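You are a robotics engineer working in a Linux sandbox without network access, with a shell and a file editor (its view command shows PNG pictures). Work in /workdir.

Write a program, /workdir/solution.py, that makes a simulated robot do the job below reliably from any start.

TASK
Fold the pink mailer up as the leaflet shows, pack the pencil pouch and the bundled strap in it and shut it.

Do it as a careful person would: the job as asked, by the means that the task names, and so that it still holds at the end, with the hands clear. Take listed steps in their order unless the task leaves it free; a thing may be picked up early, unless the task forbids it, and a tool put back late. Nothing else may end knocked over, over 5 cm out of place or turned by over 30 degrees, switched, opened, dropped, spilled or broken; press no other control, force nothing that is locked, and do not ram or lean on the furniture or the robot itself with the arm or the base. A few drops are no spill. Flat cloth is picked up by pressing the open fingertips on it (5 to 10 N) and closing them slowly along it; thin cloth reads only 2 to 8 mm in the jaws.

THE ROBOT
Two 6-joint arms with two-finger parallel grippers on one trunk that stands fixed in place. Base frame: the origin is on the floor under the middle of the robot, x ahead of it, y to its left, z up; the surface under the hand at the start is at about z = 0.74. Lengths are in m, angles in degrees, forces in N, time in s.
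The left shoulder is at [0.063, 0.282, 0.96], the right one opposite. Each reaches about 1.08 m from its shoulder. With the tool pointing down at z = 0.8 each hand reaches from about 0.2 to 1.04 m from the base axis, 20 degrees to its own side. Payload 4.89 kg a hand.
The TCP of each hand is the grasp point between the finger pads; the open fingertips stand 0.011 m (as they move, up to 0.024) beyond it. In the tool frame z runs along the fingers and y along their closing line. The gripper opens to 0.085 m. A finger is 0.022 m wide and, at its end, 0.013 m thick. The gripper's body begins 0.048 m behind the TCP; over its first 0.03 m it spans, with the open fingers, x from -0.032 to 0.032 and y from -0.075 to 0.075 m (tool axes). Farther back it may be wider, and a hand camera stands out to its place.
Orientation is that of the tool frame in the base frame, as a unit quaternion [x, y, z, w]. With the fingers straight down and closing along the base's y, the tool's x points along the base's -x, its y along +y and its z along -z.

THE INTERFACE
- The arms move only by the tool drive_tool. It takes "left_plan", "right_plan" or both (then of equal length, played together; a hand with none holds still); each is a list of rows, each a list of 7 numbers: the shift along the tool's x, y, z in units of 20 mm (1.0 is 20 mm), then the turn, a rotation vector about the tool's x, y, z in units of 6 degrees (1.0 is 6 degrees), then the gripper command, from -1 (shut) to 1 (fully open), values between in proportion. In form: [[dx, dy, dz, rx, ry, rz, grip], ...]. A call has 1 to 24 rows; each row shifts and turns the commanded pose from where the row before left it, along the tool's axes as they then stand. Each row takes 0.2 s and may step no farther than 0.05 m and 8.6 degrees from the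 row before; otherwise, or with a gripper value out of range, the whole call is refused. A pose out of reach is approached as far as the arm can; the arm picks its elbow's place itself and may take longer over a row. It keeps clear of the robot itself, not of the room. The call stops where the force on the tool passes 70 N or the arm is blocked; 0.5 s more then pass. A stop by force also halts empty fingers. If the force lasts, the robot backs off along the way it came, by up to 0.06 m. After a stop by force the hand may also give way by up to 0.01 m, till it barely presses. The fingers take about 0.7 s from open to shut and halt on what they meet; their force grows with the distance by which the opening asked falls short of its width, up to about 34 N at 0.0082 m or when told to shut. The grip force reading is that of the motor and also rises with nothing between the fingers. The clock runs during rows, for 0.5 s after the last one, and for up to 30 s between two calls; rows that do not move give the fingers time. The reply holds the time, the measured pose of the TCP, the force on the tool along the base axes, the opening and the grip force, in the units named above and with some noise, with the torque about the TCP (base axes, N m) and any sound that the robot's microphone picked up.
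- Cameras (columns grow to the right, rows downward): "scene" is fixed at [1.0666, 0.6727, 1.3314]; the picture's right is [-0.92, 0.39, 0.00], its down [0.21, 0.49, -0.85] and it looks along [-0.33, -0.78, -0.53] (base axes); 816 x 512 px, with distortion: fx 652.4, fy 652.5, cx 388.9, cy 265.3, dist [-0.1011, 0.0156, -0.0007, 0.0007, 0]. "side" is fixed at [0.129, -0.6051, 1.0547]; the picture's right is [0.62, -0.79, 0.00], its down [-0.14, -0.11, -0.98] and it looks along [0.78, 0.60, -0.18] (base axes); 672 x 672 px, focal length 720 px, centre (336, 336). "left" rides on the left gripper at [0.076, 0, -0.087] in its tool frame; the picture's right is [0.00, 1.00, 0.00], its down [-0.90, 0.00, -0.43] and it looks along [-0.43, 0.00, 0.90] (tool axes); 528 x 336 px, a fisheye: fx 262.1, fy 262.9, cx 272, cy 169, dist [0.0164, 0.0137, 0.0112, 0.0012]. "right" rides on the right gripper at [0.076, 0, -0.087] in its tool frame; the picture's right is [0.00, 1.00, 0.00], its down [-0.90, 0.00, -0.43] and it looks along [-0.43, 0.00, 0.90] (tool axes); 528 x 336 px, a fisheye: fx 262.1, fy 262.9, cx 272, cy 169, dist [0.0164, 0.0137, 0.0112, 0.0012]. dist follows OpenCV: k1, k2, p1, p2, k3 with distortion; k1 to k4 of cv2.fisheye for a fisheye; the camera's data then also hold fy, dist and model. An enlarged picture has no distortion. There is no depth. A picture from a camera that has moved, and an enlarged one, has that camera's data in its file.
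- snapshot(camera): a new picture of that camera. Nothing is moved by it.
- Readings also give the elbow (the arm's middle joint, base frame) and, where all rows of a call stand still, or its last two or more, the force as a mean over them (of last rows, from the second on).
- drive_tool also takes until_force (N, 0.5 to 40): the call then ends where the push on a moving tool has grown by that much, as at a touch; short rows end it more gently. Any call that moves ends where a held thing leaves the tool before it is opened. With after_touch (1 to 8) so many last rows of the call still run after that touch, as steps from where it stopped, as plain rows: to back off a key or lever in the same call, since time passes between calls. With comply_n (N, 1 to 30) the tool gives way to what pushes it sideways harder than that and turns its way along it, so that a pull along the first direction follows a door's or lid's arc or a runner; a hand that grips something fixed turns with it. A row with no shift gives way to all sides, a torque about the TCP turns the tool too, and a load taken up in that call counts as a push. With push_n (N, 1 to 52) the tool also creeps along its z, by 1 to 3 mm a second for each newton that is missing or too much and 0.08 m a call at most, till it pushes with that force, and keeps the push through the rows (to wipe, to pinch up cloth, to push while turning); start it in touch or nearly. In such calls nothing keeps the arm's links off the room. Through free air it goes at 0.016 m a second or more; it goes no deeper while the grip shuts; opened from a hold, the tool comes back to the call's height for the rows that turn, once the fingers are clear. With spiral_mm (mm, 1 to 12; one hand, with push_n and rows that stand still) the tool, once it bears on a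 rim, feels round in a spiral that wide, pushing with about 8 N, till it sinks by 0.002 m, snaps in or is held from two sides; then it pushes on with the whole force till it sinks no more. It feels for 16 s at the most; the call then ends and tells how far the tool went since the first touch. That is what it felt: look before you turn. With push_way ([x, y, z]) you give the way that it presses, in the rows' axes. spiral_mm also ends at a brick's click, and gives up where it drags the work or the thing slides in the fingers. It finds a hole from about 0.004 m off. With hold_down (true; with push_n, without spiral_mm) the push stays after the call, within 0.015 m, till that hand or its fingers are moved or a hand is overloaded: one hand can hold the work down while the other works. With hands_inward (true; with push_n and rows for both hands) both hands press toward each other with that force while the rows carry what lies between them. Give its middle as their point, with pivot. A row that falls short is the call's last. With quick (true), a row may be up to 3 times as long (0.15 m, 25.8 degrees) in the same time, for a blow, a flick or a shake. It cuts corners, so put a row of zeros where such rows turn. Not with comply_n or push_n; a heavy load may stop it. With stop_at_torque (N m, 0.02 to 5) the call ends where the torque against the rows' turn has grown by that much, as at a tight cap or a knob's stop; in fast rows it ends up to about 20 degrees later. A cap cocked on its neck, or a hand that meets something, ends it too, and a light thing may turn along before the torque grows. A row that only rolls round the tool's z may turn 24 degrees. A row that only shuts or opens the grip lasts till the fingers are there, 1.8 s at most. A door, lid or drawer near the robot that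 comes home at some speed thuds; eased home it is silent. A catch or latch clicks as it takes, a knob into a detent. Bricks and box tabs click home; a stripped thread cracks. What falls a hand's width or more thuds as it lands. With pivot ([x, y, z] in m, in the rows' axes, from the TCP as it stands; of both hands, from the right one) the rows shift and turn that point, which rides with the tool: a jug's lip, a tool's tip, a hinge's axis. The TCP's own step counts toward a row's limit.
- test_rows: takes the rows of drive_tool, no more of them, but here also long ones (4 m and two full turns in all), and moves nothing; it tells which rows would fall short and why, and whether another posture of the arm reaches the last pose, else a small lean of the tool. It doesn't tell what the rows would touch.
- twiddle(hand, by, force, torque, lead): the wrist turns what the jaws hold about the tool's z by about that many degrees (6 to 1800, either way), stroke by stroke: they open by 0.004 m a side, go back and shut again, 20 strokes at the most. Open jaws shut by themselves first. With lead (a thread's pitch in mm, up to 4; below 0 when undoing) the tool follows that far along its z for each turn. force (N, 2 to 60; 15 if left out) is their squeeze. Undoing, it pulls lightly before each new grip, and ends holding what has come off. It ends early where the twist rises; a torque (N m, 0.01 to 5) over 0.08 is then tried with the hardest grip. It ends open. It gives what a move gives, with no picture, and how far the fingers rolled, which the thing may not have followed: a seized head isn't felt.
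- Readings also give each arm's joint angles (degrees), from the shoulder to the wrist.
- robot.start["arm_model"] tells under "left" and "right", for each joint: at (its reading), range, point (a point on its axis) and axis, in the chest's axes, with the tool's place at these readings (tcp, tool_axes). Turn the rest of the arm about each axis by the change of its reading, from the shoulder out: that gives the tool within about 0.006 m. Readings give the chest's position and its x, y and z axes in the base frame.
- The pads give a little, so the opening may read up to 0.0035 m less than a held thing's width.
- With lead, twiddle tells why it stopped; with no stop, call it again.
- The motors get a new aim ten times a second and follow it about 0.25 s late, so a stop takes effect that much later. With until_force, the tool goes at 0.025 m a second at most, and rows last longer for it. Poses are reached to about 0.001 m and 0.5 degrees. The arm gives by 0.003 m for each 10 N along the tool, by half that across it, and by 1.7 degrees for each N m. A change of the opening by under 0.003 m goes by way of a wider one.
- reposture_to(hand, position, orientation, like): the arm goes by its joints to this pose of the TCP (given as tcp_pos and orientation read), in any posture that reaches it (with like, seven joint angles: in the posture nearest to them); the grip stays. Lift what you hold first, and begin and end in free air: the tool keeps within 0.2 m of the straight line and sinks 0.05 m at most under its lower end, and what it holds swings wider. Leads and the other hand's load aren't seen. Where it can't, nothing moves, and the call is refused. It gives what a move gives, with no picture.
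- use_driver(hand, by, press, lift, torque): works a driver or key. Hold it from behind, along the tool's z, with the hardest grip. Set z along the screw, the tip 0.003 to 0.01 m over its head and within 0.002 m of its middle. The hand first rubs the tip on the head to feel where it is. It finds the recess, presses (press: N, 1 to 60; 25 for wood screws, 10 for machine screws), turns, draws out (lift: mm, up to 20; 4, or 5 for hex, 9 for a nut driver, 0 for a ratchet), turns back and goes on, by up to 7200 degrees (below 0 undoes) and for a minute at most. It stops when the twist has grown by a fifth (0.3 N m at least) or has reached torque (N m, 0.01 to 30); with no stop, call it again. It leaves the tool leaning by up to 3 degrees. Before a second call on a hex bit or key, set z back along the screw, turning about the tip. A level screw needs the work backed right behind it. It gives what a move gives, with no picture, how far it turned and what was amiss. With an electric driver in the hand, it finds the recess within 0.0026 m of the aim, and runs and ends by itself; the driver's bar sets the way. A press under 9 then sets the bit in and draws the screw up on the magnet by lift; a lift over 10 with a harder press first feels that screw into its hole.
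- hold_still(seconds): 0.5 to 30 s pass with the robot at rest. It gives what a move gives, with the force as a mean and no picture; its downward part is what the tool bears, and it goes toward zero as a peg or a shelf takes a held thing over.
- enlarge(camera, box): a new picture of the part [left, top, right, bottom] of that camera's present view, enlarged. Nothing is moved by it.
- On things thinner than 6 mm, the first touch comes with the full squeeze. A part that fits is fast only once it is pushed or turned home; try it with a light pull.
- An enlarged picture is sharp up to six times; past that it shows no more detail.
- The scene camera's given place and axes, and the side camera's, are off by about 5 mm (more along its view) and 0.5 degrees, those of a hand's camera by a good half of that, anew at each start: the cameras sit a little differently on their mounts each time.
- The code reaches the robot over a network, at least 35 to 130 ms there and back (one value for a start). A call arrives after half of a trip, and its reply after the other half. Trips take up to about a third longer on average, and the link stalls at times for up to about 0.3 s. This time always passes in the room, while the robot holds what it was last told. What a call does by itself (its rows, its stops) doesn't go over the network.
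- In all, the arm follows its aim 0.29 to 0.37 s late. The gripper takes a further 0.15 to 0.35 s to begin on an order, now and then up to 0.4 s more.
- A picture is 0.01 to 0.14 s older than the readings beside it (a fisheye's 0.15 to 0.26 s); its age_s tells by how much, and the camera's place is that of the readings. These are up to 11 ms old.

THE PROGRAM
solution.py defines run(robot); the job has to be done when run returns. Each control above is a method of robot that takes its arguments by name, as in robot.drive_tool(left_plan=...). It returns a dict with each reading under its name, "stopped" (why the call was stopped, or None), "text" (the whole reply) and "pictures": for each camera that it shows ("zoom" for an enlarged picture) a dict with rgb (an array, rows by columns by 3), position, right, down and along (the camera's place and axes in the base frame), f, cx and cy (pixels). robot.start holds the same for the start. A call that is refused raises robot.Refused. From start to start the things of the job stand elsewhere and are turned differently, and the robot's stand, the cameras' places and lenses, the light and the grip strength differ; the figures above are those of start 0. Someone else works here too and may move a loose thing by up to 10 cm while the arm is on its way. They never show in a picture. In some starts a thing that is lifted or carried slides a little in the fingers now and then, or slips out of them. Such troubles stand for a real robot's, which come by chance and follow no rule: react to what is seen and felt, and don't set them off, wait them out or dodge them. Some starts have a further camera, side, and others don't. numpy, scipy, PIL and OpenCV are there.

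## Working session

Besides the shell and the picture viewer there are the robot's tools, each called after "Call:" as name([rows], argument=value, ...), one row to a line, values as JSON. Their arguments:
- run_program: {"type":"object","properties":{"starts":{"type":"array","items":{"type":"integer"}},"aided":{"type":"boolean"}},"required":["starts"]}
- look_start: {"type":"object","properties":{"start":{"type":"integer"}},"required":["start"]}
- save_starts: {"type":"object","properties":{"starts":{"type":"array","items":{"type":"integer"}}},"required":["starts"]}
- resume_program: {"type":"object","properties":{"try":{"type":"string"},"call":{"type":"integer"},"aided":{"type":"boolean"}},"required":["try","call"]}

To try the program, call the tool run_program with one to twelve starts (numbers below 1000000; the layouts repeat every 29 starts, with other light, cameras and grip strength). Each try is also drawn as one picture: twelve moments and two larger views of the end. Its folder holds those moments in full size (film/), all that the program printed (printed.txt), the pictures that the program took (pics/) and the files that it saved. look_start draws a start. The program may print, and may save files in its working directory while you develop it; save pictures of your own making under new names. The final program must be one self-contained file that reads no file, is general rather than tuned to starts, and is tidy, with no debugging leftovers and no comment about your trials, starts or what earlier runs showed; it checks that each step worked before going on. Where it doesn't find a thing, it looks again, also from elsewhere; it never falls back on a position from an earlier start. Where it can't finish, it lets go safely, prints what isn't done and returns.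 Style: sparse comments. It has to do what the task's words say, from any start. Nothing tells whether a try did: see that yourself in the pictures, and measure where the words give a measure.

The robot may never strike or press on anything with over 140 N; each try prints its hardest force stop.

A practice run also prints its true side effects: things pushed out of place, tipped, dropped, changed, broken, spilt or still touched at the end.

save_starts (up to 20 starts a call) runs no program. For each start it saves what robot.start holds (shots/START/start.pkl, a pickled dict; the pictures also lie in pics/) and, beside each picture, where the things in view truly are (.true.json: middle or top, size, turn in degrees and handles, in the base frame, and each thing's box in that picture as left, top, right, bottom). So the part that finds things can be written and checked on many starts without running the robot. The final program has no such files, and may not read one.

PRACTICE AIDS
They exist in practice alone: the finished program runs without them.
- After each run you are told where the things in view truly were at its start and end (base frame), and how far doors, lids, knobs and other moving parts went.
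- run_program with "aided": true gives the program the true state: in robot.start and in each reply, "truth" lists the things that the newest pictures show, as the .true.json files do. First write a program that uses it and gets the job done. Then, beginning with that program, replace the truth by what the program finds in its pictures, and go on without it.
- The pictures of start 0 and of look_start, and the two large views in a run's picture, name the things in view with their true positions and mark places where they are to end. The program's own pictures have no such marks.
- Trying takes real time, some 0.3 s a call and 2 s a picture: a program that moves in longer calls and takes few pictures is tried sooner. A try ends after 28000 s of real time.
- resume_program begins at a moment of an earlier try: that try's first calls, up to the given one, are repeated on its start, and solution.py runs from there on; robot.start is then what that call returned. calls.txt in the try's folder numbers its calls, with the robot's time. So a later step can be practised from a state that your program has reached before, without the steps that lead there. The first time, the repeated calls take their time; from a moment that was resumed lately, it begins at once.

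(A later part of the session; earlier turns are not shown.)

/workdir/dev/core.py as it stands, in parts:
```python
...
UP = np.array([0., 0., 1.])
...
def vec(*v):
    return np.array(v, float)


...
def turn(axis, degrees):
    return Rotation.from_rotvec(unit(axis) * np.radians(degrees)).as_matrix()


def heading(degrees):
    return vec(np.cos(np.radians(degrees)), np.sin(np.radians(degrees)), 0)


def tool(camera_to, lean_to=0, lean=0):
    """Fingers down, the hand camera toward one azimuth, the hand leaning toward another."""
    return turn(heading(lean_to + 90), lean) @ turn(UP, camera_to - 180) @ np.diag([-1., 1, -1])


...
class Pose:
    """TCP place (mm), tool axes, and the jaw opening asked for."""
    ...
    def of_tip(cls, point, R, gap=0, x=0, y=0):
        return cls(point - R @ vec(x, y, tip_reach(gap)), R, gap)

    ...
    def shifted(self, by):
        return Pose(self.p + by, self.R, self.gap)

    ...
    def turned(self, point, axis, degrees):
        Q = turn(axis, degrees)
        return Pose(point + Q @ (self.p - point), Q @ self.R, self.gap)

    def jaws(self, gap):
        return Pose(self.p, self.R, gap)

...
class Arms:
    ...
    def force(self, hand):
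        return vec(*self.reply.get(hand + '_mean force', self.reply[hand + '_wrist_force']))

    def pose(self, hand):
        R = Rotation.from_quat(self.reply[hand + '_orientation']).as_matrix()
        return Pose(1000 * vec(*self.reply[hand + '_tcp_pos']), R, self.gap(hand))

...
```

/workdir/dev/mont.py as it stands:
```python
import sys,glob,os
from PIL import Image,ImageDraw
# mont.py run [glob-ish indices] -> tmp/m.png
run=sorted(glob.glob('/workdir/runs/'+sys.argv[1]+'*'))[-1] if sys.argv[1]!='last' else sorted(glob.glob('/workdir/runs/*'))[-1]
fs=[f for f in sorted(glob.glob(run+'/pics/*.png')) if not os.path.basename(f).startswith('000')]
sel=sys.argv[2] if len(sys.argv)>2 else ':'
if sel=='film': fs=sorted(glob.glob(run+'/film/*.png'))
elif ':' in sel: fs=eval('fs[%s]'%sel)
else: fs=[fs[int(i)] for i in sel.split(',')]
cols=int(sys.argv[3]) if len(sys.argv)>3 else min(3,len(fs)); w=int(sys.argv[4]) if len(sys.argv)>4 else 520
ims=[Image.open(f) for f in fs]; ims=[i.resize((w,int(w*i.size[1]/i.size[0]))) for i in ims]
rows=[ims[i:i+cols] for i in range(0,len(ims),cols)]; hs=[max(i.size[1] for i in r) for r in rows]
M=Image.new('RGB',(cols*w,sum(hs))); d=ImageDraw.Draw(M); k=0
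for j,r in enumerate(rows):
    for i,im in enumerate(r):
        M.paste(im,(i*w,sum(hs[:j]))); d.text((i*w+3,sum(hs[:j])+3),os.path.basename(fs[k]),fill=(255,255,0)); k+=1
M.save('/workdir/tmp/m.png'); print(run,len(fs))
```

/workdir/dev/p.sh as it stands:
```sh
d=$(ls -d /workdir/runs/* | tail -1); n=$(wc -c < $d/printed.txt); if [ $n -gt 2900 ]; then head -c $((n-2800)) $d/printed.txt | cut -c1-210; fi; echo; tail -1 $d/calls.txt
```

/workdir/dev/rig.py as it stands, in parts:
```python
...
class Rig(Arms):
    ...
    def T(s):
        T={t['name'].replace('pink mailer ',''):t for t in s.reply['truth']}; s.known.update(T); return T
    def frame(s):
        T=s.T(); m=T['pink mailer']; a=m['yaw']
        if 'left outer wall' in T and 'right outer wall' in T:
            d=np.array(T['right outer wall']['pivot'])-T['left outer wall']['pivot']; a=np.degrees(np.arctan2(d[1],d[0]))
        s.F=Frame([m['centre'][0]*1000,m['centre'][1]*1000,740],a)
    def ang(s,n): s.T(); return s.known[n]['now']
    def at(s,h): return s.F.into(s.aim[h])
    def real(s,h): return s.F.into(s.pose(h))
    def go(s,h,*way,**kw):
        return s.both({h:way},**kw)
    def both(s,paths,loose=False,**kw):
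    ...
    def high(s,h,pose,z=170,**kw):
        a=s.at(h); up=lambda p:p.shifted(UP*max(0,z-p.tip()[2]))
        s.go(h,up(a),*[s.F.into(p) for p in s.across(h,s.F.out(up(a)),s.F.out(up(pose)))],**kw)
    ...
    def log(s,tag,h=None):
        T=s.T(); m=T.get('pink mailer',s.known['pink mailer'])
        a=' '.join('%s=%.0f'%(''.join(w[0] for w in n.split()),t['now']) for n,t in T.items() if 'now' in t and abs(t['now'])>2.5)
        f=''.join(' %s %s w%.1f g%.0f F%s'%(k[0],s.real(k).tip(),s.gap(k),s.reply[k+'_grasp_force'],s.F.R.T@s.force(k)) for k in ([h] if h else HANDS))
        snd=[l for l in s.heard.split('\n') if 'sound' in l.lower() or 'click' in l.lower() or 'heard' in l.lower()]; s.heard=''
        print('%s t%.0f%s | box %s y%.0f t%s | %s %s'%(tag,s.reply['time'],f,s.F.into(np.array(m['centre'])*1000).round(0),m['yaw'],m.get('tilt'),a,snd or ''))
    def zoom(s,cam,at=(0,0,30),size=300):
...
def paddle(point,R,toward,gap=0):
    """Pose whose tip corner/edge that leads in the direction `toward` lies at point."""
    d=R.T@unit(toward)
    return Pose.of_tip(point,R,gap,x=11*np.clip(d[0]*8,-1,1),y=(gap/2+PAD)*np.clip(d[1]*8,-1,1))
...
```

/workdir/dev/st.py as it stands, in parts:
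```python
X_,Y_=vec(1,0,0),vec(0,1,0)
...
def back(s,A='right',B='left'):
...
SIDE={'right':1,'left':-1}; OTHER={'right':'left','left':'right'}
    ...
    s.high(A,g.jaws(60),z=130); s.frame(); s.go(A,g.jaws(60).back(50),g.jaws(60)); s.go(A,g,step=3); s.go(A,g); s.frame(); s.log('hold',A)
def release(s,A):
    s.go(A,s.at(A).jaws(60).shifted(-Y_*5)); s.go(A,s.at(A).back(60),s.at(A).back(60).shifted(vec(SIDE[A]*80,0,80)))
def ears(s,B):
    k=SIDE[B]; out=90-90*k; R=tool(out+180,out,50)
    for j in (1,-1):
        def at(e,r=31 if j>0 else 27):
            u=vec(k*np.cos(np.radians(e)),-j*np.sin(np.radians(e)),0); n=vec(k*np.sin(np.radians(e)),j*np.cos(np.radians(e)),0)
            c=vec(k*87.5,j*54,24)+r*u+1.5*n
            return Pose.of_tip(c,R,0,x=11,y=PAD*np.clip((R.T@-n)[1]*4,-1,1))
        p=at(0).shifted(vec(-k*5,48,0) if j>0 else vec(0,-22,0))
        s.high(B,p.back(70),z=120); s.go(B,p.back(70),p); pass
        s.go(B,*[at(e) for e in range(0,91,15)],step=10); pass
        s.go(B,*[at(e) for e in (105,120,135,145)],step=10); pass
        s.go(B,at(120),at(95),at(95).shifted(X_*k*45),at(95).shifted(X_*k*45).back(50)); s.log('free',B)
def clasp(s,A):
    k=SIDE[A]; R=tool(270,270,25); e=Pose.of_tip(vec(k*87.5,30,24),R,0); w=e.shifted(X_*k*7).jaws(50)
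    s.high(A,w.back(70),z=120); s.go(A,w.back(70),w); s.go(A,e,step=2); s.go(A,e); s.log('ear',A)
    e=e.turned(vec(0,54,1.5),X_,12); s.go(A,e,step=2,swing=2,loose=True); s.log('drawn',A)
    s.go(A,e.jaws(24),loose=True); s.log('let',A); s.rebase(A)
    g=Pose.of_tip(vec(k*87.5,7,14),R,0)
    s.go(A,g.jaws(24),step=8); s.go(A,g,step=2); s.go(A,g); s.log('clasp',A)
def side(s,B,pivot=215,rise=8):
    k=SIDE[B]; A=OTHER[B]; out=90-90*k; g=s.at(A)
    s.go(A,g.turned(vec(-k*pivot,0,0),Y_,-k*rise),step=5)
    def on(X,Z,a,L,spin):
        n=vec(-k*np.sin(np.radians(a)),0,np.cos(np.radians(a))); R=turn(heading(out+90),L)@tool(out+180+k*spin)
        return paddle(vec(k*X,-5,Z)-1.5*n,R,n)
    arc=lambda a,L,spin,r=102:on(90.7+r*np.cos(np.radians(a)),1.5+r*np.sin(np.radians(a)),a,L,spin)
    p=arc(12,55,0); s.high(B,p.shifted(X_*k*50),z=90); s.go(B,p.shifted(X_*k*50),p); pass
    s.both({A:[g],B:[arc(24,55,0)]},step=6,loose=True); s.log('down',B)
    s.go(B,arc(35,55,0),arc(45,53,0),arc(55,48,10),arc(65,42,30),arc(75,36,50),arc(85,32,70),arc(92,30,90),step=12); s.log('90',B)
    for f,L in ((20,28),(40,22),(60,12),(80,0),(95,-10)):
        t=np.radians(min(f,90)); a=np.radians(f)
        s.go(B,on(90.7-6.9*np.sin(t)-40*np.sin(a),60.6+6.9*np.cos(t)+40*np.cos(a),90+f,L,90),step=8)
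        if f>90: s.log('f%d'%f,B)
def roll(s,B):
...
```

```bash
cd /workdir; sh dev/p.sh
```

```text
rolled t56 r [ 47.7 -45.8  88.1] w2.6 g19 F[1.3 0.6 0. ] | box [ 6.  3. 56.] y-91 t16 | fw=89 
under t67 l [-61.4 238.2  11.8] w0.1 g20 F[0.  0.6 0.3] | box [ 7.  2. 56.] y-90 t16 | fw=89 
rests t73 l [-61.  238.4  11.8] w0.1 g19 F[ 0.3 -0.3  0.3] r [ 34.1 -57.7  95.7] w60.3 g0 F[-0.1  0.8  0.2] | box [ 2. -4.  6.] y-90 t5 | fw=70 
pinned t81 l [-61.  238.   12.5] w0.1 g20 F[-0.4  0.5 -0.6] r [ 40.7 -19.2   3.6] w0.0 g18 F[ 1.4 -4.5 17.6] | box [ 3. -4.  1.] y-91 t0 | fw=70 bw=7 l=5 
85 t86 l [-61.4  80.1 186.1] w0.1 g19 F[-0.6  0.2  1.9] | box [-0.  1.  1.] y-92 t0 | fw=70 bw=81 l=9 
free t88 l [-62.4 202.9 103.1] w0.1 g20 F[-0.   0.1 -0.9] | box [-0.  1.  1.] y-92 t0 | fw=70 bw=42 
135 t102 l [-62.8 -71.5 140.9] w0.1 g20 F[-1.7  0.1  0.4] | box [ 1. -1.  6.] y-92 t3 | rbe=-3 l=8 fw=70 bw=131 
slid t106 l [-19.8  28.5  37.5] w0.1 g19 F[-1.3  1.9  2.6] | box [ 1. -1.  1.] y-92 t0 | bw=131 fw=70 
over t110 l [-19.8  16.9  23.4] w0.1 g14 F[-4.2  7.1 48.3] | box [ 1. -2.  

107 229.0 s enlarge
```

```bash
cd /workdir
grep -n "" runs/040_start3/calls.txt | sed -n 44,68p | cut -d: -f2 | tr '\n' ';'
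python3 - <<'E'
s=open('dev/st.py').read()
a=s.index('def clasp('); b=s.index('def side(')
s=s[:a]+'''def clasp(s,A):
    k=SIDE[A]; B=OTHER[A]; R=tool(270,270,25); bw=s.ang('back wall')
    s.go(B,s.at(B).turned(vec(0,-54,1.5),X_,s.ang('front wall')-bw-3),swing=2,loose=True)
    g=Pose.of_tip(vec(k*87.5,6.5,22),R,0); w=g.shifted(X_*k*7).jaws(50)
    s.high(A,w.back(70),z=120); s.go(A,w.back(70),w); s.go(A,g,step=2); s.go(A,g); s.log('clasp',A)
    release(s,B); z=s.real(A).p[2]-(85-bw)/1.1
    for i in range(3):
        s.go(A,s.at(A).shifted(UP*1.3*(z-s.real(A).p[2])),step=2,loose=True); s.log('pressed',A)
        if abs(z-s.real(A).p[2])<.7: break
    s.aim[A]=s.pose(A).jaws(0) if 0 else s.aim[A]
    s.go(A,s.real(A).jaws(0),loose=True); s.log('eased',A)
'''+s[b:]
a=s.index('def release('); b=s.index('def ears(')
s=s[:a]+'''def release(s,A):
    s.go(A,s.at(A).jaws(50),loose=True); s.go(A,s.at(A).back(60),s.at(A).back(60).shifted(vec(SIDE[A]*80,0,80)))
'''+s[b:]
open('dev/st.py','w').write(s)
E
cat > dev/x3.py <<'E'

def run(robot):
    s=Rig(robot); clasp(s,'left'); s.frame(); ears(s,'right'); side(s,'right'); roll(s,'right')
E
cat dev/core.py dev/rig.py dev/st.py dev/x3.py > solution.py
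```

```text
44 102.4 s drive_tool;45 106.5 s drive_tool;46 109.8 s drive_tool;47 113.0 s drive_tool;48 114.5 s drive_tool;49 120.1 s drive_tool;50 122.0 s drive_tool;51 123.7 s drive_tool;52 125.5 s drive_tool;53 126.6 s drive_tool;54 129.4 s drive_tool;55 132.1 s drive_tool;56 136.3 s drive_tool;57 138.2 s drive_tool;58 140.3 s drive_tool;59 142.3 s drive_tool;60 144.0 s drive_tool;61 146.9 s drive_tool;62 148.6 s drive_tool;63 150.8 s drive_tool;64 155.1 s drive_tool;65 156.6 s drive_tool;66 158.3 s drive_tool;67 159.5 s drive_tool;68 161.6 s drive_tool;
```

Call:
resume_program(try="040_start3", call=63, aided=true)

```text
start 3: the program ran to its end; ended at 226 s after 44 calls; force stops 0; side effects: order box left front ear is still touched; order box left back ear is still touched; picture: runs/041_start3/film.png
truly, at the start (base frame, m): pink mailer middle [0.749, 0.101, 0.741], turned -94.0 degrees; pencil pouch middle [0.968, 0.3, 0.749], turned -123.0 degrees; pink mailer inside top [0.753, 0.101, 0.743], turned -94.0 degrees; bundled strap middle [0.779, -0.179, 0.748], turned -32.0 degrees; pink mailer left front ear middle [0.674, 0.217, 0.741], turned to -0.0 degrees (shut 90.0, open 0.0); pivot pin middle [0.715, -0.27, 0.763], turned -90.0 degrees; pink mailer right inner wall middle [0.737, -0.084, 0.741], turned to 0.0 degrees (shut 90.0, open 0.0); pink mailer right front ear middle [0.66, -0.005, 0.741], turned to -0.0 degrees (shut 90.0, open 0.0); pink mailer right wall top middle [0.739, -0.052, 0.741], turned to 0.0 degrees (shut 90.0, open 0.0); pink mailer left inner wall middle [0.76, 0.286, 0.741], turned to 0.0 degrees (shut 90.0, open 0.0); ball grip middle [0.715, -0.355, 0.758], turned -90.0 degrees; pink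 mailer left wall top middle [0.758, 0.254, 0.741], turned to 0.0 degrees (shut 90.0, open 0.0); return spring middle [0.785, -0.27, 0.755], turned -90.0 degrees; pink mailer left outer wall middle [0.756, 0.221, 0.741], turned to -0.0 degrees (shut 90.0, open 0.0); pink mailer right outer wall middle [0.741, -0.019, 0.741], turned to -0.0 degrees (shut 90.0, open 0.0); pink mailer front wall middle [0.666, 0.106, 0.741], turned to 0.0 degrees (shut 90.0, open 0.0)
truly, at the end (base frame, m): pink mailer middle [0.665, 0.054, 0.744], turned -93.0 degrees; pencil pouch middle [0.968, 0.3, 0.749], turned -123.0 degrees; pink mailer inside top [0.669, 0.054, 0.745], turned -93.0 degrees; bundled strap middle [0.779, -0.179, 0.748], turned -32.0 degrees; pink mailer left front ear middle [0.64, 0.142, 0.771], turned to 90.6 degrees (shut 90.0, open 0.0); pink mailer left back ear middle [0.699, 0.14, 0.772], turned to 90.3 degrees (shut 90.0, open 0.0); pink mailer left outer wall middle [0.67, 0.174, 0.744], turned to 0.8 degrees (shut 90.0, open 0.0); pink mailer right lid wing middle [0.717, -0.049, 0.856], turned to -1.4 degrees (shut 90.0, open 0.0); pink mailer left wall top middle [0.672, 0.207, 0.744], turned to 0.7 degrees (shut 90.0, open 0.0); pink mailer right front ear middle [0.63, -0.039, 0.771], turned to 71.8 degrees (shut 90.0, open 0.0); pink mailer right back ear middle [0.694, -0.046, 0.772], turned to 61.7 degrees (shut 90.0, open 0.0); pink mailer front wall middle [0.612, 0.056, 0.773], turned to 92.1 degrees (shut 90.0, open 0.0); pink mailer left inner wall middle [0.673, 0.239, 0.745], turned to 0.5 degrees (shut 90.0, open 0.0); pink mailer left lid wing middle [0.725, 0.153, 0.855], turned to 1.0 degrees (shut 90.0, open 0.0); pink mailer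 back wall middle [0.719, 0.052, 0.773], turned to 89.5 degrees (shut 90.0, open 0.0); pink mailer lid middle [0.721, 0.052, 0.855], turned to -1.2 degrees (shut 90.0, open 0.0)
truly, parts that move: pink mailer left front ear turns from 90 (shut) to 0 (open) degrees: -0 at the start, -0.8 to 142.7 on the way, 90.6 at the end; pink mailer right inner wall turns from 90 (shut) to 0 (open) degrees: 0 at the start, -1.7 to 10 on the way, -0.4 at the end; pink mailer right front ear turns from 90 (shut) to 0 (open) degrees: -0 at the start, -0.8 to 139.8 on the way, 71.8 at the end; pink mailer right wall top turns from 90 (shut) to 0 (open) degrees: 0 at the start, -2.4 to 29.9 on the way, 29.8 at the end; pink mailer left inner wall turns from 90 (shut) to 0 (open) degrees: 0 at the start, 0 to 0.5 on the way, 0.5 at the end; pink mailer left wall top turns from 90 (shut) to 0 (open) degrees: 0 at the start, 0 to 0.7 on the way, 0.7 at the end; pink mailer left outer wall turns from 90 (shut) to 0 (open) degrees: -0 at the start, -0 to 1.3 on the way, 0.8 at the end; pink mailer right outer wall turns from 90 (shut) to 0 (open) degrees: -0 at the start, -8.5 to 8.9 on the way, 0.7 at the end
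clasp t160 l [-87.6   6.5  21.8] w3.2 g18 F[-1.   0.1  0.2] | box [0. 0. 2.] y-92 t0 | lfe=90 lbe=90 fw=79 bw=75 
pressed t166 l [-87.7   5.6  19.3] w3.2 g19 F[-0.2 -4.9 12.7] | box [1. 0. 2.] y-92 t0 | lfe=89 lbe=89 fw=81 bw=78 
pressed t167 l [-87.2   5.2   9.4] w3.2 g19 F[-0.  -2.2  8.2] | box [1. 0. 1.] y-92 t0 | lfe=89 lbe=89 fw=91 bw=89 
pressed t169 l [-87.5   6.5  10.5] w3.2 g19 F[-0.4  0.5  0.1] | box [-0.  2.  3.] y-92 t0 | lfe=89 lbe=89 fw=91 bw=89 
eased t170 l [-87.5   6.5  10.4] w3.2 g20 F[-0.1 -0.1 -0.2] | box [-0.  1.  3.] y-92 t0 | lfe=90 lbe=90 fw=91 bw=89 
free t181 r [178.   21.2  47.4] w0.0 g18 F[-0.2 -0.  -0.8] | box [-0.  1.  2.] y-91 t0 | lfe=90 lbe=90 fw=91 bw=89 rbe=71 
free t192 r [176.3 -26.   45.3] w0.0 g18 F[0.4 0.8 0.7] | box [-1. -0.  2.] y-92 t0 | lfe=90 lbe=90 fw=90 rfe=72 bw=88 
down t199 r [191.5  -5.5  31.7] w0.0 g14 F[-0.3 -0.1 -1.2] | box [1. 0. 7.] y-92 t2 | lfe=90 riw=10 lbe=90 rwt=11 row=9 fw=90 bw=88 rfe=72 
90 t203 r [ 94.1  -4.4 101.5] w0.0 g18 F[ 0.1 -0.3  0.4] | box [0. 0. 2.] y-92 t1 | lfe=90 lbe=90 rfe=72 rbe=62 fw=90 bw=88 
f95 t210 r [48.4 -6.8 60. ] w0.0 g18 F[0.2 0.5 0.5] | box [0. 0. 2.] y-92 t1 | lfe=90 lbe=90 rfe=72 fw=90 rbe=62 bw=88 
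open t213 r [73.6 -5.  65.2] w62.5 g0 F[-0.4 -0.7 -0.2] | box [1. 0. 2.] y-92 t1 | lfe=90 lbe=90 rfe=72 rbe=62 fw=90 
deep t215 r [78.3  0.1 31.6] w48.2 g12 F[14.5  4.6 27.6] | box [-4. -1.  3.] y-92 t1 | lfe=93 lbe=93 rfe=78 rbe=62 rwt=30 fw=92 bw=90 
X63 t217 r [78.9 -4.  17.8] w37.1 g0 F[0.1 0.9 4.3] | box [ 0. -4.  2.] y-95 t1 | lfe=91 lbe=90 rfe=106 rbe=62 rwt=30 bw=90 fw=92 
X70 t218 r [82.3 -4.3 17.5] w32.9 g6 F[0.4 2.4 3.5] | box [ 0. -5.  3.] y-95 t1 | lfe=91 rbe=62 lbe=90 rfe=105 rwt=30 bw=90 fw=92 
X75 t219 r [84.9 -4.8 18.7] w32.9 g6 F[-1.1  0.7 -0.3] | box [ 0. -5.  3.] y-95 t1 | lfe=91 rbe=62 lbe=90 rfe=102 rwt=30 bw=90 fw=92 
  (lost)
X79 t221 r [85.7 -5.  20.1] w32.6 g5 F[0.3 0.6 1.1] | box [-1. -5.  3.] y-95 t1 | lfe=91 rbe=62 lbe=90 rfe=100 rwt=30 fw=92 bw=90 
X82 t222 r [87.7 -4.1 20.3] w32.0 g5 F[0.1 1.3 0.4] | box [-1. -5.  3.] y-95 t1 | lfe=91 rbe=62 lbe=90 rfe=98 rwt=30 fw=92 bw=90 
open t224 r [87.7 -4.1 26.2] w55.5 g1 F[-0.2  0.8  3.1] | box [-1. -3.  2.] y-93 t1 | lfe=91 rfe=83 lbe=90 rbe=62 rwt=30 fw=92 
up t226 r [ 89.6  -3.5 103.1] w50.3 g0 F[ 0.5 -0.3  1. ] | box [ 0. -1.  4.] y-93 t0 | lfe=91 lbe=90 rfe=72 rbe=62 fw=92 bw=90
```

```bash
cd /workdir; sh dev/p.sh
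```

```text
107 225.9 s enlarge
```

```bash
cd /workdir; python3 dev/mont.py last film 4 420
```

```text
/workdir/runs/041_start3 12
```

View /workdir/tmp/m.png

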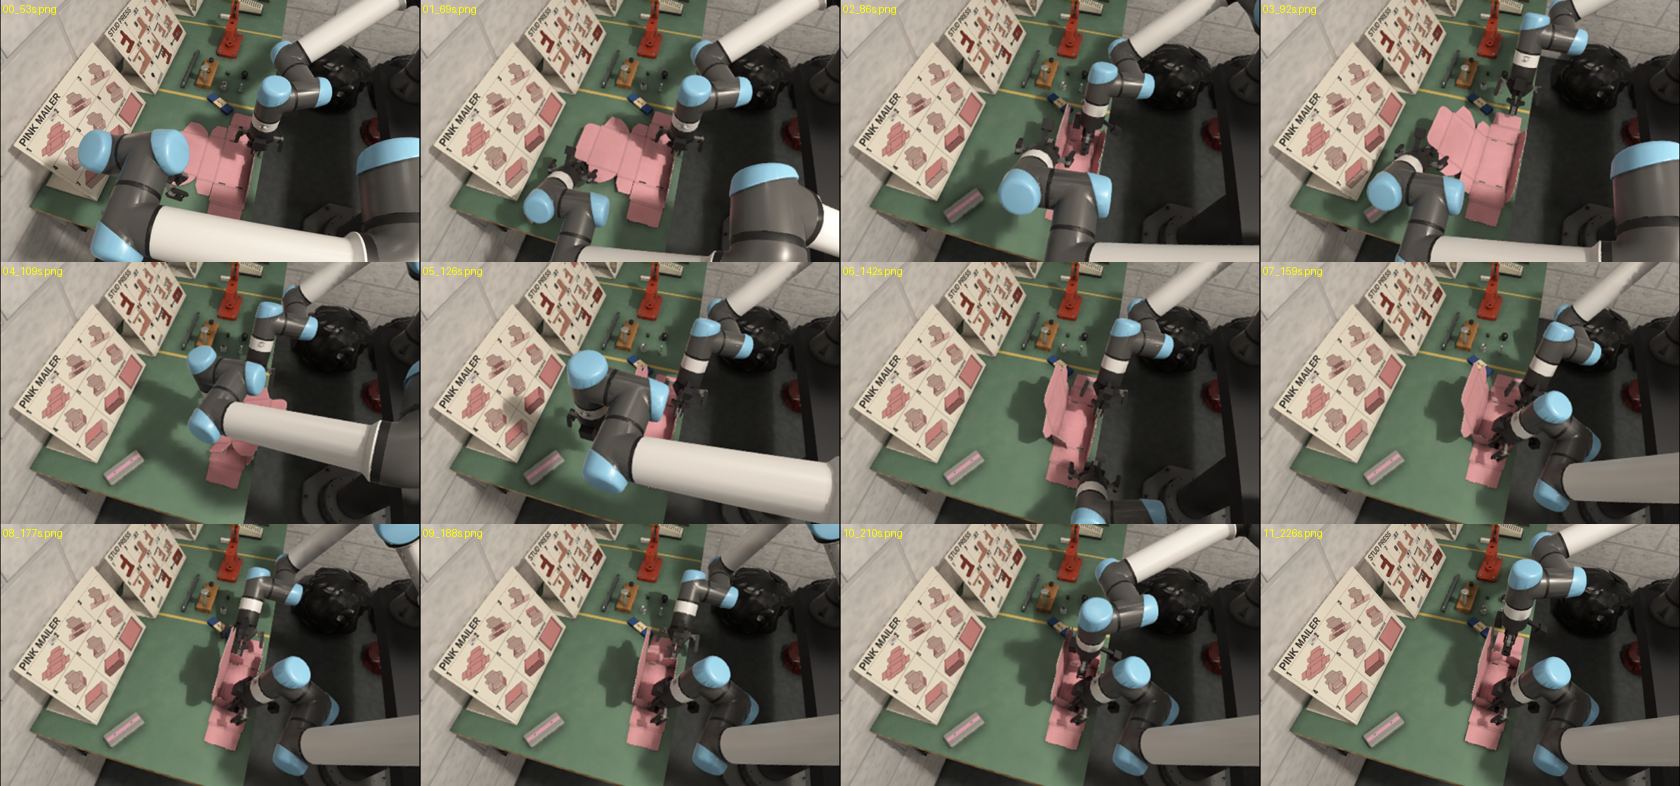

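```bash
cd /workdir; grep -E " (19[0-9]|20[0-4])\.[0-9] s" runs/041_start3/calls.txt | tr '\n' ';'
cat > dev/x3.py <<'E'

def run(robot):
    s=Rig(robot); B='right'; pivot=215; rise=8
    k=SIDE[B]; A=OTHER[B]; out=90-90*k; g=s.at(A)
    s.go(A,g.turned(vec(-k*pivot,0,0),Y_,-k*rise),step=5); s.log('rolled',A)
    def on(X,Z,a,L,spin):
        n=vec(-k*np.sin(np.radians(a)),0,np.cos(np.radians(a))); R=turn(heading(out+90),L)@tool(out+180+k*spin)
        return paddle(vec(k*X,-5,Z)-1.5*n,R,n)
    arc=lambda a,L,spin,r=102:on(90.7+r*np.cos(np.radians(a)),1.5+r*np.sin(np.radians(a)),a,L,spin)
    p=arc(12,55,0); s.high(B,p.shifted(X_*k*50),z=90); s.go(B,p.shifted(X_*k*50),p); s.log('under',B); s.zoom('side',(k*170,0,30),200)
    s.both({A:[g],B:[arc(24,55,0)]},step=6,loose=True); s.log('down',B); s.zoom('side',(k*170,0,30),200)
    for p in (arc(29,55,0),arc(35,55,0),arc(40,54,0),arc(45,53,0),arc(55,48,10)):
        s.go(B,p,step=12); s.log('arc',B); s.zoom('side',(k*170,0,50),200)
E
cat dev/core.py dev/rig.py dev/st.py dev/x3.py > solution.py
```

```text
84 191.8 s drive_tool;85 193.5 s drive_tool;86 195.2 s drive_tool;87 197.0 s drive_tool;88 198.7 s drive_tool;89 203.2 s drive_tool;90 204.5 s drive_tool;
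```

Call:
resume_program(try="041_start3", call=84, aided=true)

```text
start 3: the program ran to its end; ended at 205 s after 17 calls; force stops 0; side effects: order box left front ear is still touched; order box left back ear is still touched; order box right inner is still touched; picture: runs/042_start3/film.png
truly, at the start (base frame, m): pink mailer middle [0.749, 0.101, 0.741], turned -94.0 degrees; pencil pouch middle [0.968, 0.3, 0.749], turned -123.0 degrees; pink mailer inside top [0.753, 0.101, 0.743], turned -94.0 degrees; bundled strap middle [0.779, -0.179, 0.748], turned -32.0 degrees; pink mailer left front ear middle [0.674, 0.217, 0.741], turned to -0.0 degrees (shut 90.0, open 0.0); pivot pin middle [0.715, -0.27, 0.763], turned -90.0 degrees; pink mailer right inner wall middle [0.737, -0.084, 0.741], turned to 0.0 degrees (shut 90.0, open 0.0); pink mailer right front ear middle [0.66, -0.005, 0.741], turned to -0.0 degrees (shut 90.0, open 0.0); pink mailer right wall top middle [0.739, -0.052, 0.741], turned to 0.0 degrees (shut 90.0, open 0.0); pink mailer left inner wall middle [0.76, 0.286, 0.741], turned to 0.0 degrees (shut 90.0, open 0.0); ball grip middle [0.715, -0.355, 0.758], turned -90.0 degrees; pink mailer left wall top middle [0.758, 0.254, 0.741], turned to 0.0 degrees (shut 90.0, open 0.0); return spring middle [0.785, -0.27, 0.755], turned -90.0 degrees; pink mailer left outer wall middle [0.756, 0.221, 0.741], turned to -0.0 degrees (shut 90.0, open 0.0); pink mailer right outer wall middle [0.741, -0.019, 0.741], turned to -0.0 degrees (shut 90.0, open 0.0); pink mailer front wall middle [0.666, 0.106, 0.741], turned to 0.0 degrees (shut 90.0, open 0.0)
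truly, at the end (base frame, m): pink mailer middle [0.665, 0.054, 0.745], turned -92.0 degrees; pencil pouch middle [0.968, 0.3, 0.749], turned -123.0 degrees; pink mailer inside top [0.669, 0.053, 0.746], turned -92.0 degrees; bundled strap middle [0.779, -0.179, 0.748], turned -32.0 degrees; pink mailer left front ear middle [0.639, 0.143, 0.772], turned to 90.0 degrees (shut 90.0, open 0.0); pink mailer left back ear middle [0.701, 0.14, 0.771], turned to 89.8 degrees (shut 90.0, open 0.0); pink mailer right inner wall middle [0.66, -0.095, 0.797], turned to 10.7 degrees (shut 90.0, open 0.0); pink mailer left outer wall middle [0.67, 0.174, 0.743], turned to 1.7 degrees (shut 90.0, open 0.0); pink mailer right wall top middle [0.659, -0.095, 0.764], turned to 67.6 degrees (shut 90.0, open 0.0); pink mailer left wall top middle [0.672, 0.207, 0.743], turned to 0.5 degrees (shut 90.0, open 0.0); pink mailer right outer wall middle [0.66, -0.066, 0.754], turned to 12.4 degrees (shut 90.0, open 0.0); pink mailer front wall middle [0.612, 0.057, 0.775], turned to 89.7 degrees (shut 90.0, open 0.0); pink mailer right front ear middle [0.63, -0.038, 0.776], turned to 74.2 degrees (shut 90.0, open 0.0); pink mailer left inner wall middle [0.673, 0.239, 0.744], turned to 0.3 degrees (shut 90.0, open 0.0); pink mailer left lid wing middle [0.729, 0.154, 0.853], turned to 1.0 degrees (shut 90.0, open 0.0); pink mailer right lid wing middle [0.72, -0.047, 0.858], turned to 0.5 degrees (shut 90.0, open 0.0)
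truly, parts that move: pink mailer left front ear turns from 90 (shut) to 0 (open) degrees: -0 at the start, -0 to 91.6 on the way, 90 at the end; pink mailer right inner wall turns from 90 (shut) to 0 (open) degrees: 0 at the start, -2.1 to 12.7 on the way, 10.7 at the end; pink mailer right front ear turns from 90 (shut) to 0 (open) degrees: -0 at the start, -0.7 to 139.3 on the way, 74.2 at the end; pink mailer right wall top turns from 90 (shut) to 0 (open) degrees: 0 at the start, -3 to 67.6 on the way, 67.6 at the end; pink mailer left inner wall turns from 90 (shut) to 0 (open) degrees: 0 at the start, 0 to 0.3 on the way, 0.3 at the end; pink mailer left wall top turns from 90 (shut) to 0 (open) degrees: 0 at the start, 0 to 0.5 on the way, 0.5 at the end; pink mailer left outer wall turns from 90 (shut) to 0 (open) degrees: -0 at the start, -0 to 3.1 on the way, 1.7 at the end; pink mailer right outer wall turns from 90 (shut) to 0 (open) degrees: -0 at the start, -9.7 to 12.4 on the way, 12.4 at the end
rolled t193 l [-88.8   4.4  28.6] w3.2 g19 F[ 0.3  0.3 -2.3] | box [-2. -0. 32.] y-92 t7 | lfe=90 lbe=90 rwt=-3 row=-10 fw=91 bw=89 rfe=71 
under t196 r [195.8  -4.5  10.9] w0.0 g18 F[ 0.  -0.1 -0.5] | box [-2. -0. 32.] y-92 t7 | lfe=90 lbe=90 fw=91 bw=89 
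down t198 r [191.7  -4.8  32.2] w0.0 g14 F[ 1.3  0.5 -1.7] | box [2. 0. 7.] y-92 t3 | lfe=89 riw=12 lbe=90 rwt=14 row=6 fw=91 bw=89 rfe=71 
arc t200 r [186.9  -4.3  41.5] w0.0 g14 F[ 1.6  0.1 -2.3] | box [2. 0. 7.] y-92 t3 | lfe=90 riw=13 lbe=90 low=3 rwt=20 row=9 fw=90 bw=88 rfe=72 
arc t201 r [181.9  -4.9  50.2] w0.0 g14 F[ 2.   1.  -2.9] | box [ 2. -1.  8.] y-92 t3 | lfe=90 riw=13 lbe=90 low=3 rwt=28 row=11 fw=90 bw=88 rfe=73 
arc t202 r [176.4  -3.6  57.7] w0.0 g14 F[ 0.9 -0.1 -2. ] | box [2. 0. 7.] y-92 t3 | lfe=89 riw=12 lbe=89 low=3 rwt=41 row=12 fw=90 bw=88 rfe=73 
arc t204 r [171.5  -5.8  64.4] w0.0 g14 F[ 1.  -0.1 -1. ] | box [2. 0. 6.] y-92 t2 | lfe=90 riw=12 lbe=90 rwt=50 row=12 fw=90 rfe=74 bw=88 
arc t205 r [158.2  -9.1  75.3] w0.0 g18 F[ 0.5  0.4 -1.4] | box [ 1. -1.  5.] y-92 t2 | lfe=90 lbe=90 riw=11 rwt=68 row=12 fw=90 rfe=74
```

```bash
cd /workdir; python3 dev/mont.py last 1: 4 400
```

```text
/workdir/runs/042_start3 7
```

View /workdir/tmp/m.png

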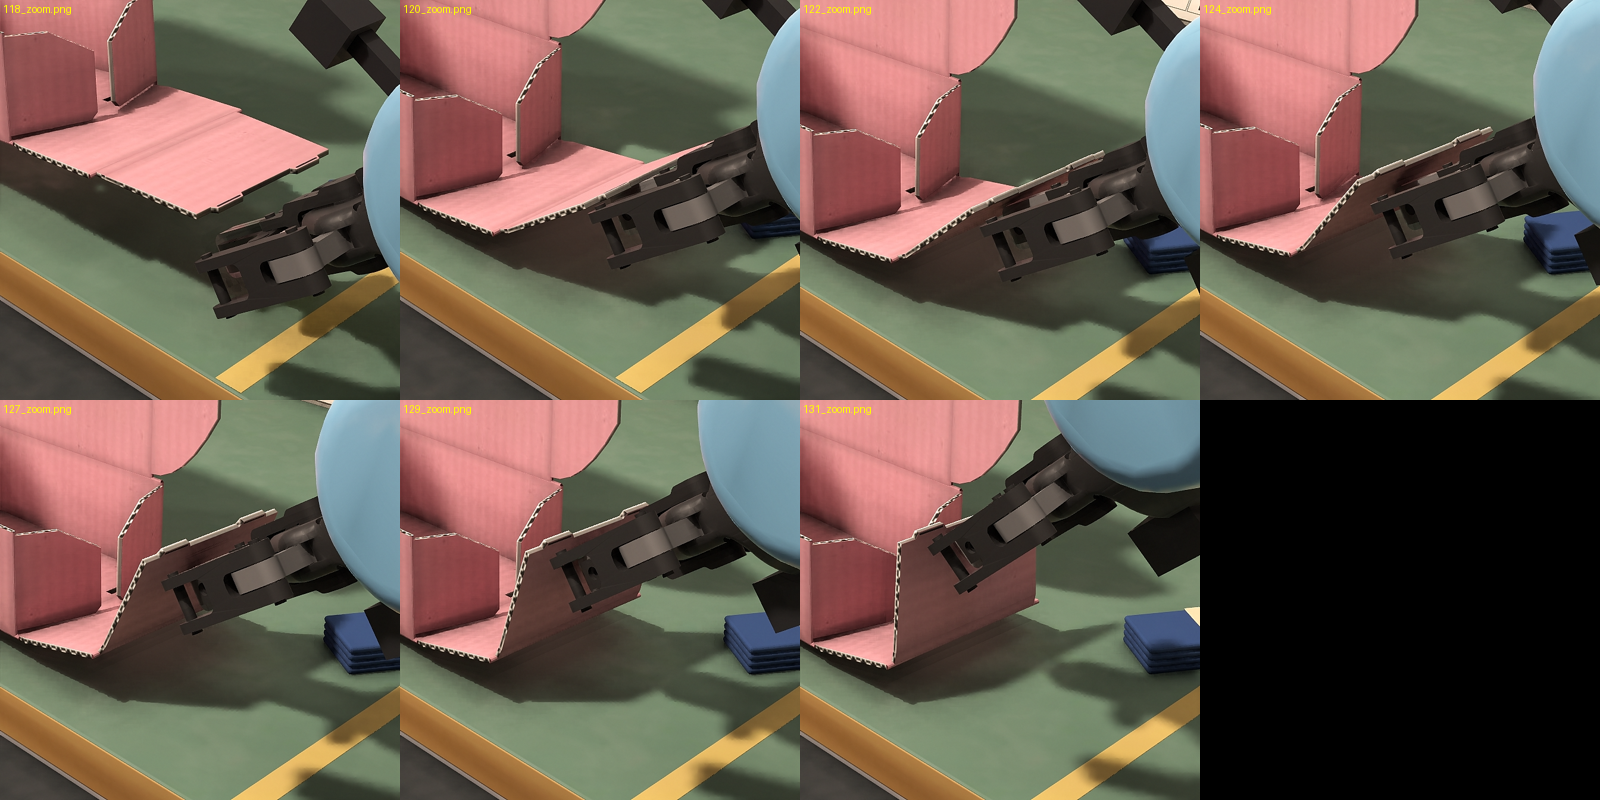

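```bash
cd /workdir
python3 - <<'E'
s=open('dev/st.py').read()
a=s.index('    release(s,B); z='); b=s.index('def side(')
s=s[:a]+'''    release(s,B); z=s.real(A).p[2]-(85-bw)/1.1; print('bw',bw)
    for i in range(12):
        s.go(A,s.at(A).shifted(-UP*np.clip(s.real(A).p[2]-z,1,3)),step=3,loose=True); print(' %.1f %.1f %.1f'%(s.at(A).p[2]-z,s.real(A).p[2]-z,s.force(A)[2]),end=';')
        if s.real(A).p[2]<z+.7: break
    s.log('pressed',A)
    s.go(A,s.at(A).shifted(-.35*s.F.R.T@-s.force(A)),loose=True); s.log('eased',A)
'''+s[b:]
s=s.replace("arc=lambda a,L,spin,r=102:","arc=lambda a,L,spin,r=83:").replace("p=arc(12,55,0)","p=arc(15,55,0)").replace("B:[arc(24,55,0)]","B:[arc(26,55,0)]")
s=s.replace("s.go(B,arc(35,55,0),arc(45,53,0),arc(55,48,10),arc(65,42,30),arc(75,36,50),arc(85,32,70),arc(92,30,90),step=12)","s.go(B,arc(35,55,0),arc(45,55,0),step=12); s.log('45',B); s.go(B,arc(55,52,0),arc(65,46,20),arc(75,40,45),arc(85,34,70),arc(92,30,90,90),step=12)")
open('dev/st.py','w').write(s)
E
cat > dev/x3.py <<'E'

def run(robot):
    s=Rig(robot); clasp(s,'left'); s.frame(); ears(s,'right'); side(s,'right'); roll(s,'right')
E
cat dev/core.py dev/rig.py dev/st.py dev/x3.py > solution.py
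```

```text
(no output)
```

Call:
resume_program(try="040_start3", call=63, aided=true)

```text
start 3: the program ran to its end; ended at 229 s after 47 calls; force stops 0; side effects: order box left front ear is still touched; order box left back ear is still touched; picture: runs/043_start3/film.png
truly, at the start (base frame, m): pink mailer middle [0.749, 0.101, 0.741], turned -94.0 degrees; pencil pouch middle [0.968, 0.3, 0.749], turned -123.0 degrees; pink mailer inside top [0.753, 0.101, 0.743], turned -94.0 degrees; bundled strap middle [0.779, -0.179, 0.748], turned -32.0 degrees; pink mailer left front ear middle [0.674, 0.217, 0.741], turned to -0.0 degrees (shut 90.0, open 0.0); pivot pin middle [0.715, -0.27, 0.763], turned -90.0 degrees; pink mailer right inner wall middle [0.737, -0.084, 0.741], turned to 0.0 degrees (shut 90.0, open 0.0); pink mailer right front ear middle [0.66, -0.005, 0.741], turned to -0.0 degrees (shut 90.0, open 0.0); pink mailer right wall top middle [0.739, -0.052, 0.741], turned to 0.0 degrees (shut 90.0, open 0.0); pink mailer left inner wall middle [0.76, 0.286, 0.741], turned to 0.0 degrees (shut 90.0, open 0.0); ball grip middle [0.715, -0.355, 0.758], turned -90.0 degrees; pink mailer left wall top middle [0.758, 0.254, 0.741], turned to 0.0 degrees (shut 90.0, open 0.0); return spring middle [0.785, -0.27, 0.755], turned -90.0 degrees; pink mailer left outer wall middle [0.756, 0.221, 0.741], turned to -0.0 degrees (shut 90.0, open 0.0); pink mailer right outer wall middle [0.741, -0.019, 0.741], turned to -0.0 degrees (shut 90.0, open 0.0); pink mailer front wall middle [0.666, 0.106, 0.741], turned to 0.0 degrees (shut 90.0, open 0.0)
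truly, at the end (base frame, m): pink mailer middle [0.665, 0.053, 0.742], turned -92.0 degrees; pencil pouch middle [0.968, 0.3, 0.749], turned -123.0 degrees; pink mailer inside top [0.669, 0.053, 0.743], turned -92.0 degrees; bundled strap middle [0.779, -0.179, 0.748], turned -32.0 degrees; pink mailer left front ear middle [0.636, 0.142, 0.771], turned to 88.6 degrees (shut 90.0, open 0.0); pink mailer left back ear middle [0.703, 0.14, 0.773], turned to 88.5 degrees (shut 90.0, open 0.0); pink mailer left outer wall middle [0.669, 0.173, 0.742], turned to 0.8 degrees (shut 90.0, open 0.0); pink mailer right inner wall middle [0.662, -0.05, 0.808], turned to 61.2 degrees (shut 90.0, open 0.0); pink mailer left wall top middle [0.67, 0.206, 0.742], turned to 0.4 degrees (shut 90.0, open 0.0); pink mailer right lid wing middle [0.733, -0.05, 0.853], turned to 0.5 degrees (shut 90.0, open 0.0); pink mailer right wall top middle [0.661, -0.075, 0.791], turned to 40.2 degrees (shut 90.0, open 0.0); pink mailer right front ear middle [0.63, -0.036, 0.771], turned to 83.8 degrees (shut 90.0, open 0.0); pink mailer front wall middle [0.609, 0.054, 0.771], turned to 86.8 degrees (shut 90.0, open 0.0); pink mailer left inner wall middle [0.67, 0.238, 0.743], turned to 0.2 degrees (shut 90.0, open 0.0); pink mailer right back ear middle [0.698, -0.04, 0.773], turned to 79.3 degrees (shut 90.0, open 0.0); pink mailer right outer wall middle [0.662, -0.057, 0.765], turned to 50.5 degrees (shut 90.0, open 0.0)
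truly, parts that move: pink mailer left front ear turns from 90 (shut) to 0 (open) degrees: -0 at the start, -0 to 91.6 on the way, 88.6 at the end; pink mailer right inner wall turns from 90 (shut) to 0 (open) degrees: 0 at the start, -2 to 110.6 on the way, 61.2 at the end; pink mailer right front ear turns from 90 (shut) to 0 (open) degrees: -0 at the start, -0.7 to 143.4 on the way, 83.8 at the end; pink mailer right wall top turns from 90 (shut) to 0 (open) degrees: 0 at the start, -2.7 to 75.4 on the way, 40.2 at the end; pink mailer left inner wall turns from 90 (shut) to 0 (open) degrees: 0 at the start, 0 to 0.2 on the way, 0.2 at the end; pink mailer left wall top turns from 90 (shut) to 0 (open) degrees: 0 at the start, 0 to 0.4 on the way, 0.4 at the end; pink mailer left outer wall turns from 90 (shut) to 0 (open) degrees: -0 at the start, -0 to 3.6 on the way, 0.8 at the end; pink mailer right outer wall turns from 90 (shut) to 0 (open) degrees: -0 at the start, -8.9 to 90.4 on the way, 50.5 at the end
  2.3] | box [0. 0. 1.] y-92 t0 | lfe=90 lbe=90 fw=79 bw=75 
bw 75.9
 4.8 8.2 6.5; 1.8 7.4 11.3; -1.2 5.5 14.0; -4.2 0.9 10.3; -5.2 -0.6 9.2;pressed t169 l [-87.    6.2  13.5] w3.0 g20 F[ 0.5 -4.   9.2] | box [-0.  1.  1.] y-92 t0 | lfe=90 lbe=90 fw=88 bw=84 
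eased t170 l [-87.1   5.5  13.5] w3.0 g20 F[-1.   0.8  3.5] | box [-0.  1.  1.] y-92 t0 | lfe=90 lbe=90 fw=88 bw=84 
free t182 r [175.7  20.9  47.3] w0.0 g18 F[-0.4  0.6 -0.6] | box [0. 0. 1.] y-91 t0 | lfe=90 lbe=90 fw=88 rbe=73 bw=85 
free t192 r [177.7 -26.2  46.2] w0.0 g18 F[-0.4 -0.3  0. ] | box [ 0. -1.  2.] y-92 t0 | lfe=91 lbe=91 fw=88 bw=85 rfe=74 
down t199 r [171.   -4.8  28.3] w0.0 g14 F[ 0.6  0.  -2.2] | box [ 2. -2.  5.] y-92 t2 | riw=12 lfe=89 lbe=89 rwt=14 row=16 rbe=62 rfe=74 fw=88 
45 t201 r [158.   -4.6  50.3] w0.0 g14 F[ 3.2  0.3 -1.8] | box [ 0. -2.  8.] y-92 t4 | riw=10 lfe=91 rwt=27 lbe=91 low=4 row=26 rfe=75 rbe=64 fw=86 bw=80 
90 t205 r [95.  -5.8 88.5] w0.0 g18 F[ 0.9  0.  -0.2] | box [-1. -3.  2.] y-93 t0 | riw=3 lfe=91 lbe=91 rwt=14 row=87 rfe=89 rbe=89 fw=86 
f95 t212 r [47.9 -5.2 58.9] w0.0 g14 F[1.1 0.  2.1] | box [-1. -2.  1.] y-93 t0 | riw=36 lfe=91 lbe=91 rwt=63 row=90 rfe=90 rbe=90 fw=87 bw=81 
open t215 r [74.7 -5.1 65.1] w62.3 g0 F[-1.1 -0.8  0.4] | box [ 0. -2.  1.] y-92 t0 | lfe=90 riw=35 rwt=66 lbe=90 row=88 rfe=89 rbe=89 fw=87 
deep t217 r [74.  -5.4 14.1] w39.5 g1 F[0.3 1.1 0.4] | box [ 0. -2.  1.] y-92 t0 | riw=74 row=88 lfe=90 rwt=75 rfe=89 rbe=89 lbe=90 fw=87 bw=81 
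X63 t219 r [78.1 -5.  14.6] w29.2 g2 F[1.5 0.2 0.8] | box [ 0. -2.  2.] y-92 t0 | riw=83 row=89 rwt=74 lfe=90 rfe=89 rbe=91 lbe=90 fw=87 bw=81 
  (lost)
X70 t221 r [81.2 -4.1 16.2] w24.3 g1 F[-0.4 -0.6  0.1] | box [ 0. -1.  2.] y-92 t0 | riw=91 row=89 rwt=72 lfe=90 rfe=89 rbe=89 lbe=90 fw=87 bw=81 
X75 t223 r [84.4 -5.2 17.7] w15.0 g3 F[ 0.3 -0.3 -0.3] | box [-1. -2.  2.] y-92 t0 | riw=101 row=89 rwt=72 lfe=91 rfe=89 rbe=89 lbe=91 fw=87 
X79 t224 r [85.7 -4.6 18.3] w14.7 g2 F[-1.1 -0.2  0.1] | box [ 1. -1.  3.] y-92 t1 | riw=102 row=89 rwt=71 lfe=89 rfe=89 rbe=89 lbe=89 fw=87 
X82 t226 r [87.8 -6.1 19.1] w9.5 g4 F[ 0.9 -0.3  0.5] | box [ 1. -2.  3.] y-92 t1 | riw=111 row=90 rwt=69 lfe=89 rfe=90 rbe=90 lbe=89 fw=87 
open t228 r [87.3 -6.  25.8] w50.4 g0 F[-0.5 -0.   1.4] | box [ 1. -2.  2.] y-92 t0 | row=88 riw=89 rwt=60 lfe=89 rfe=89 lbe=89 rbe=89 fw=87 
up t229 r [ 89.4  -6.1 106.8] w50.0 g0 F[-0.1  0.2  0.3] | box [ 1. -1.  2.] y-92 t0 | lfe=89 lbe=88 riw=61 rwt=40 rfe=84 fw=87 rbe=79 row=50
```

```bash
cd /workdir; sh dev/p.sh
```

```text
110 229.4 s enlarge
```

```bash
cd /workdir; grep -E " (20[3-9]|22[4-9])\.[0-9] s" runs/043_start3/calls.txt | tr '\n' ';'
cat > dev/x3.py <<'E'

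def run(robot):
    s=Rig(robot); B='right'; k=1
    tip=lambda Y,Z,L,gap:Pose.of_tip(vec(k*87.3,Y,Z),tool(270,270,L),gap)
    s.go(B,tip(-5,19,0,14),tip(10,24,18,14),tip(27,28,35,14),tip(27,28,35,10.5),loose=True); s.log('leant',B)
    for Z in (24,21,18,15,12,9,6):
        s.go(B,tip(27,Z,35,10.5),loose=True); s.log('Z%d'%Z,B)
        if s.force(B)[2]>30: break
    s.zoom('side',(k*87,-20,50),150)
    s.go(B,s.at(B).jaws(50),loose=True); s.log('open',B); s.go(B,s.at(B).shifted(UP*80),loose=True); s.log('up',B); s.zoom('side',(k*70,0,40),200)
E
cat dev/core.py dev/rig.py dev/st.py dev/x3.py > solution.py
```

```text
92 205.0 s drive_tool;93 206.5 s drive_tool;94 208.0 s drive_tool;95 209.6 s drive_tool;104 224.2 s drive_tool;105 226.0 s drive_tool;106 226.1 s snapshot;107 226.2 s enlarge;108 228.0 s drive_tool;109 229.3 s drive_tool;110 229.4 s enlarge;
```

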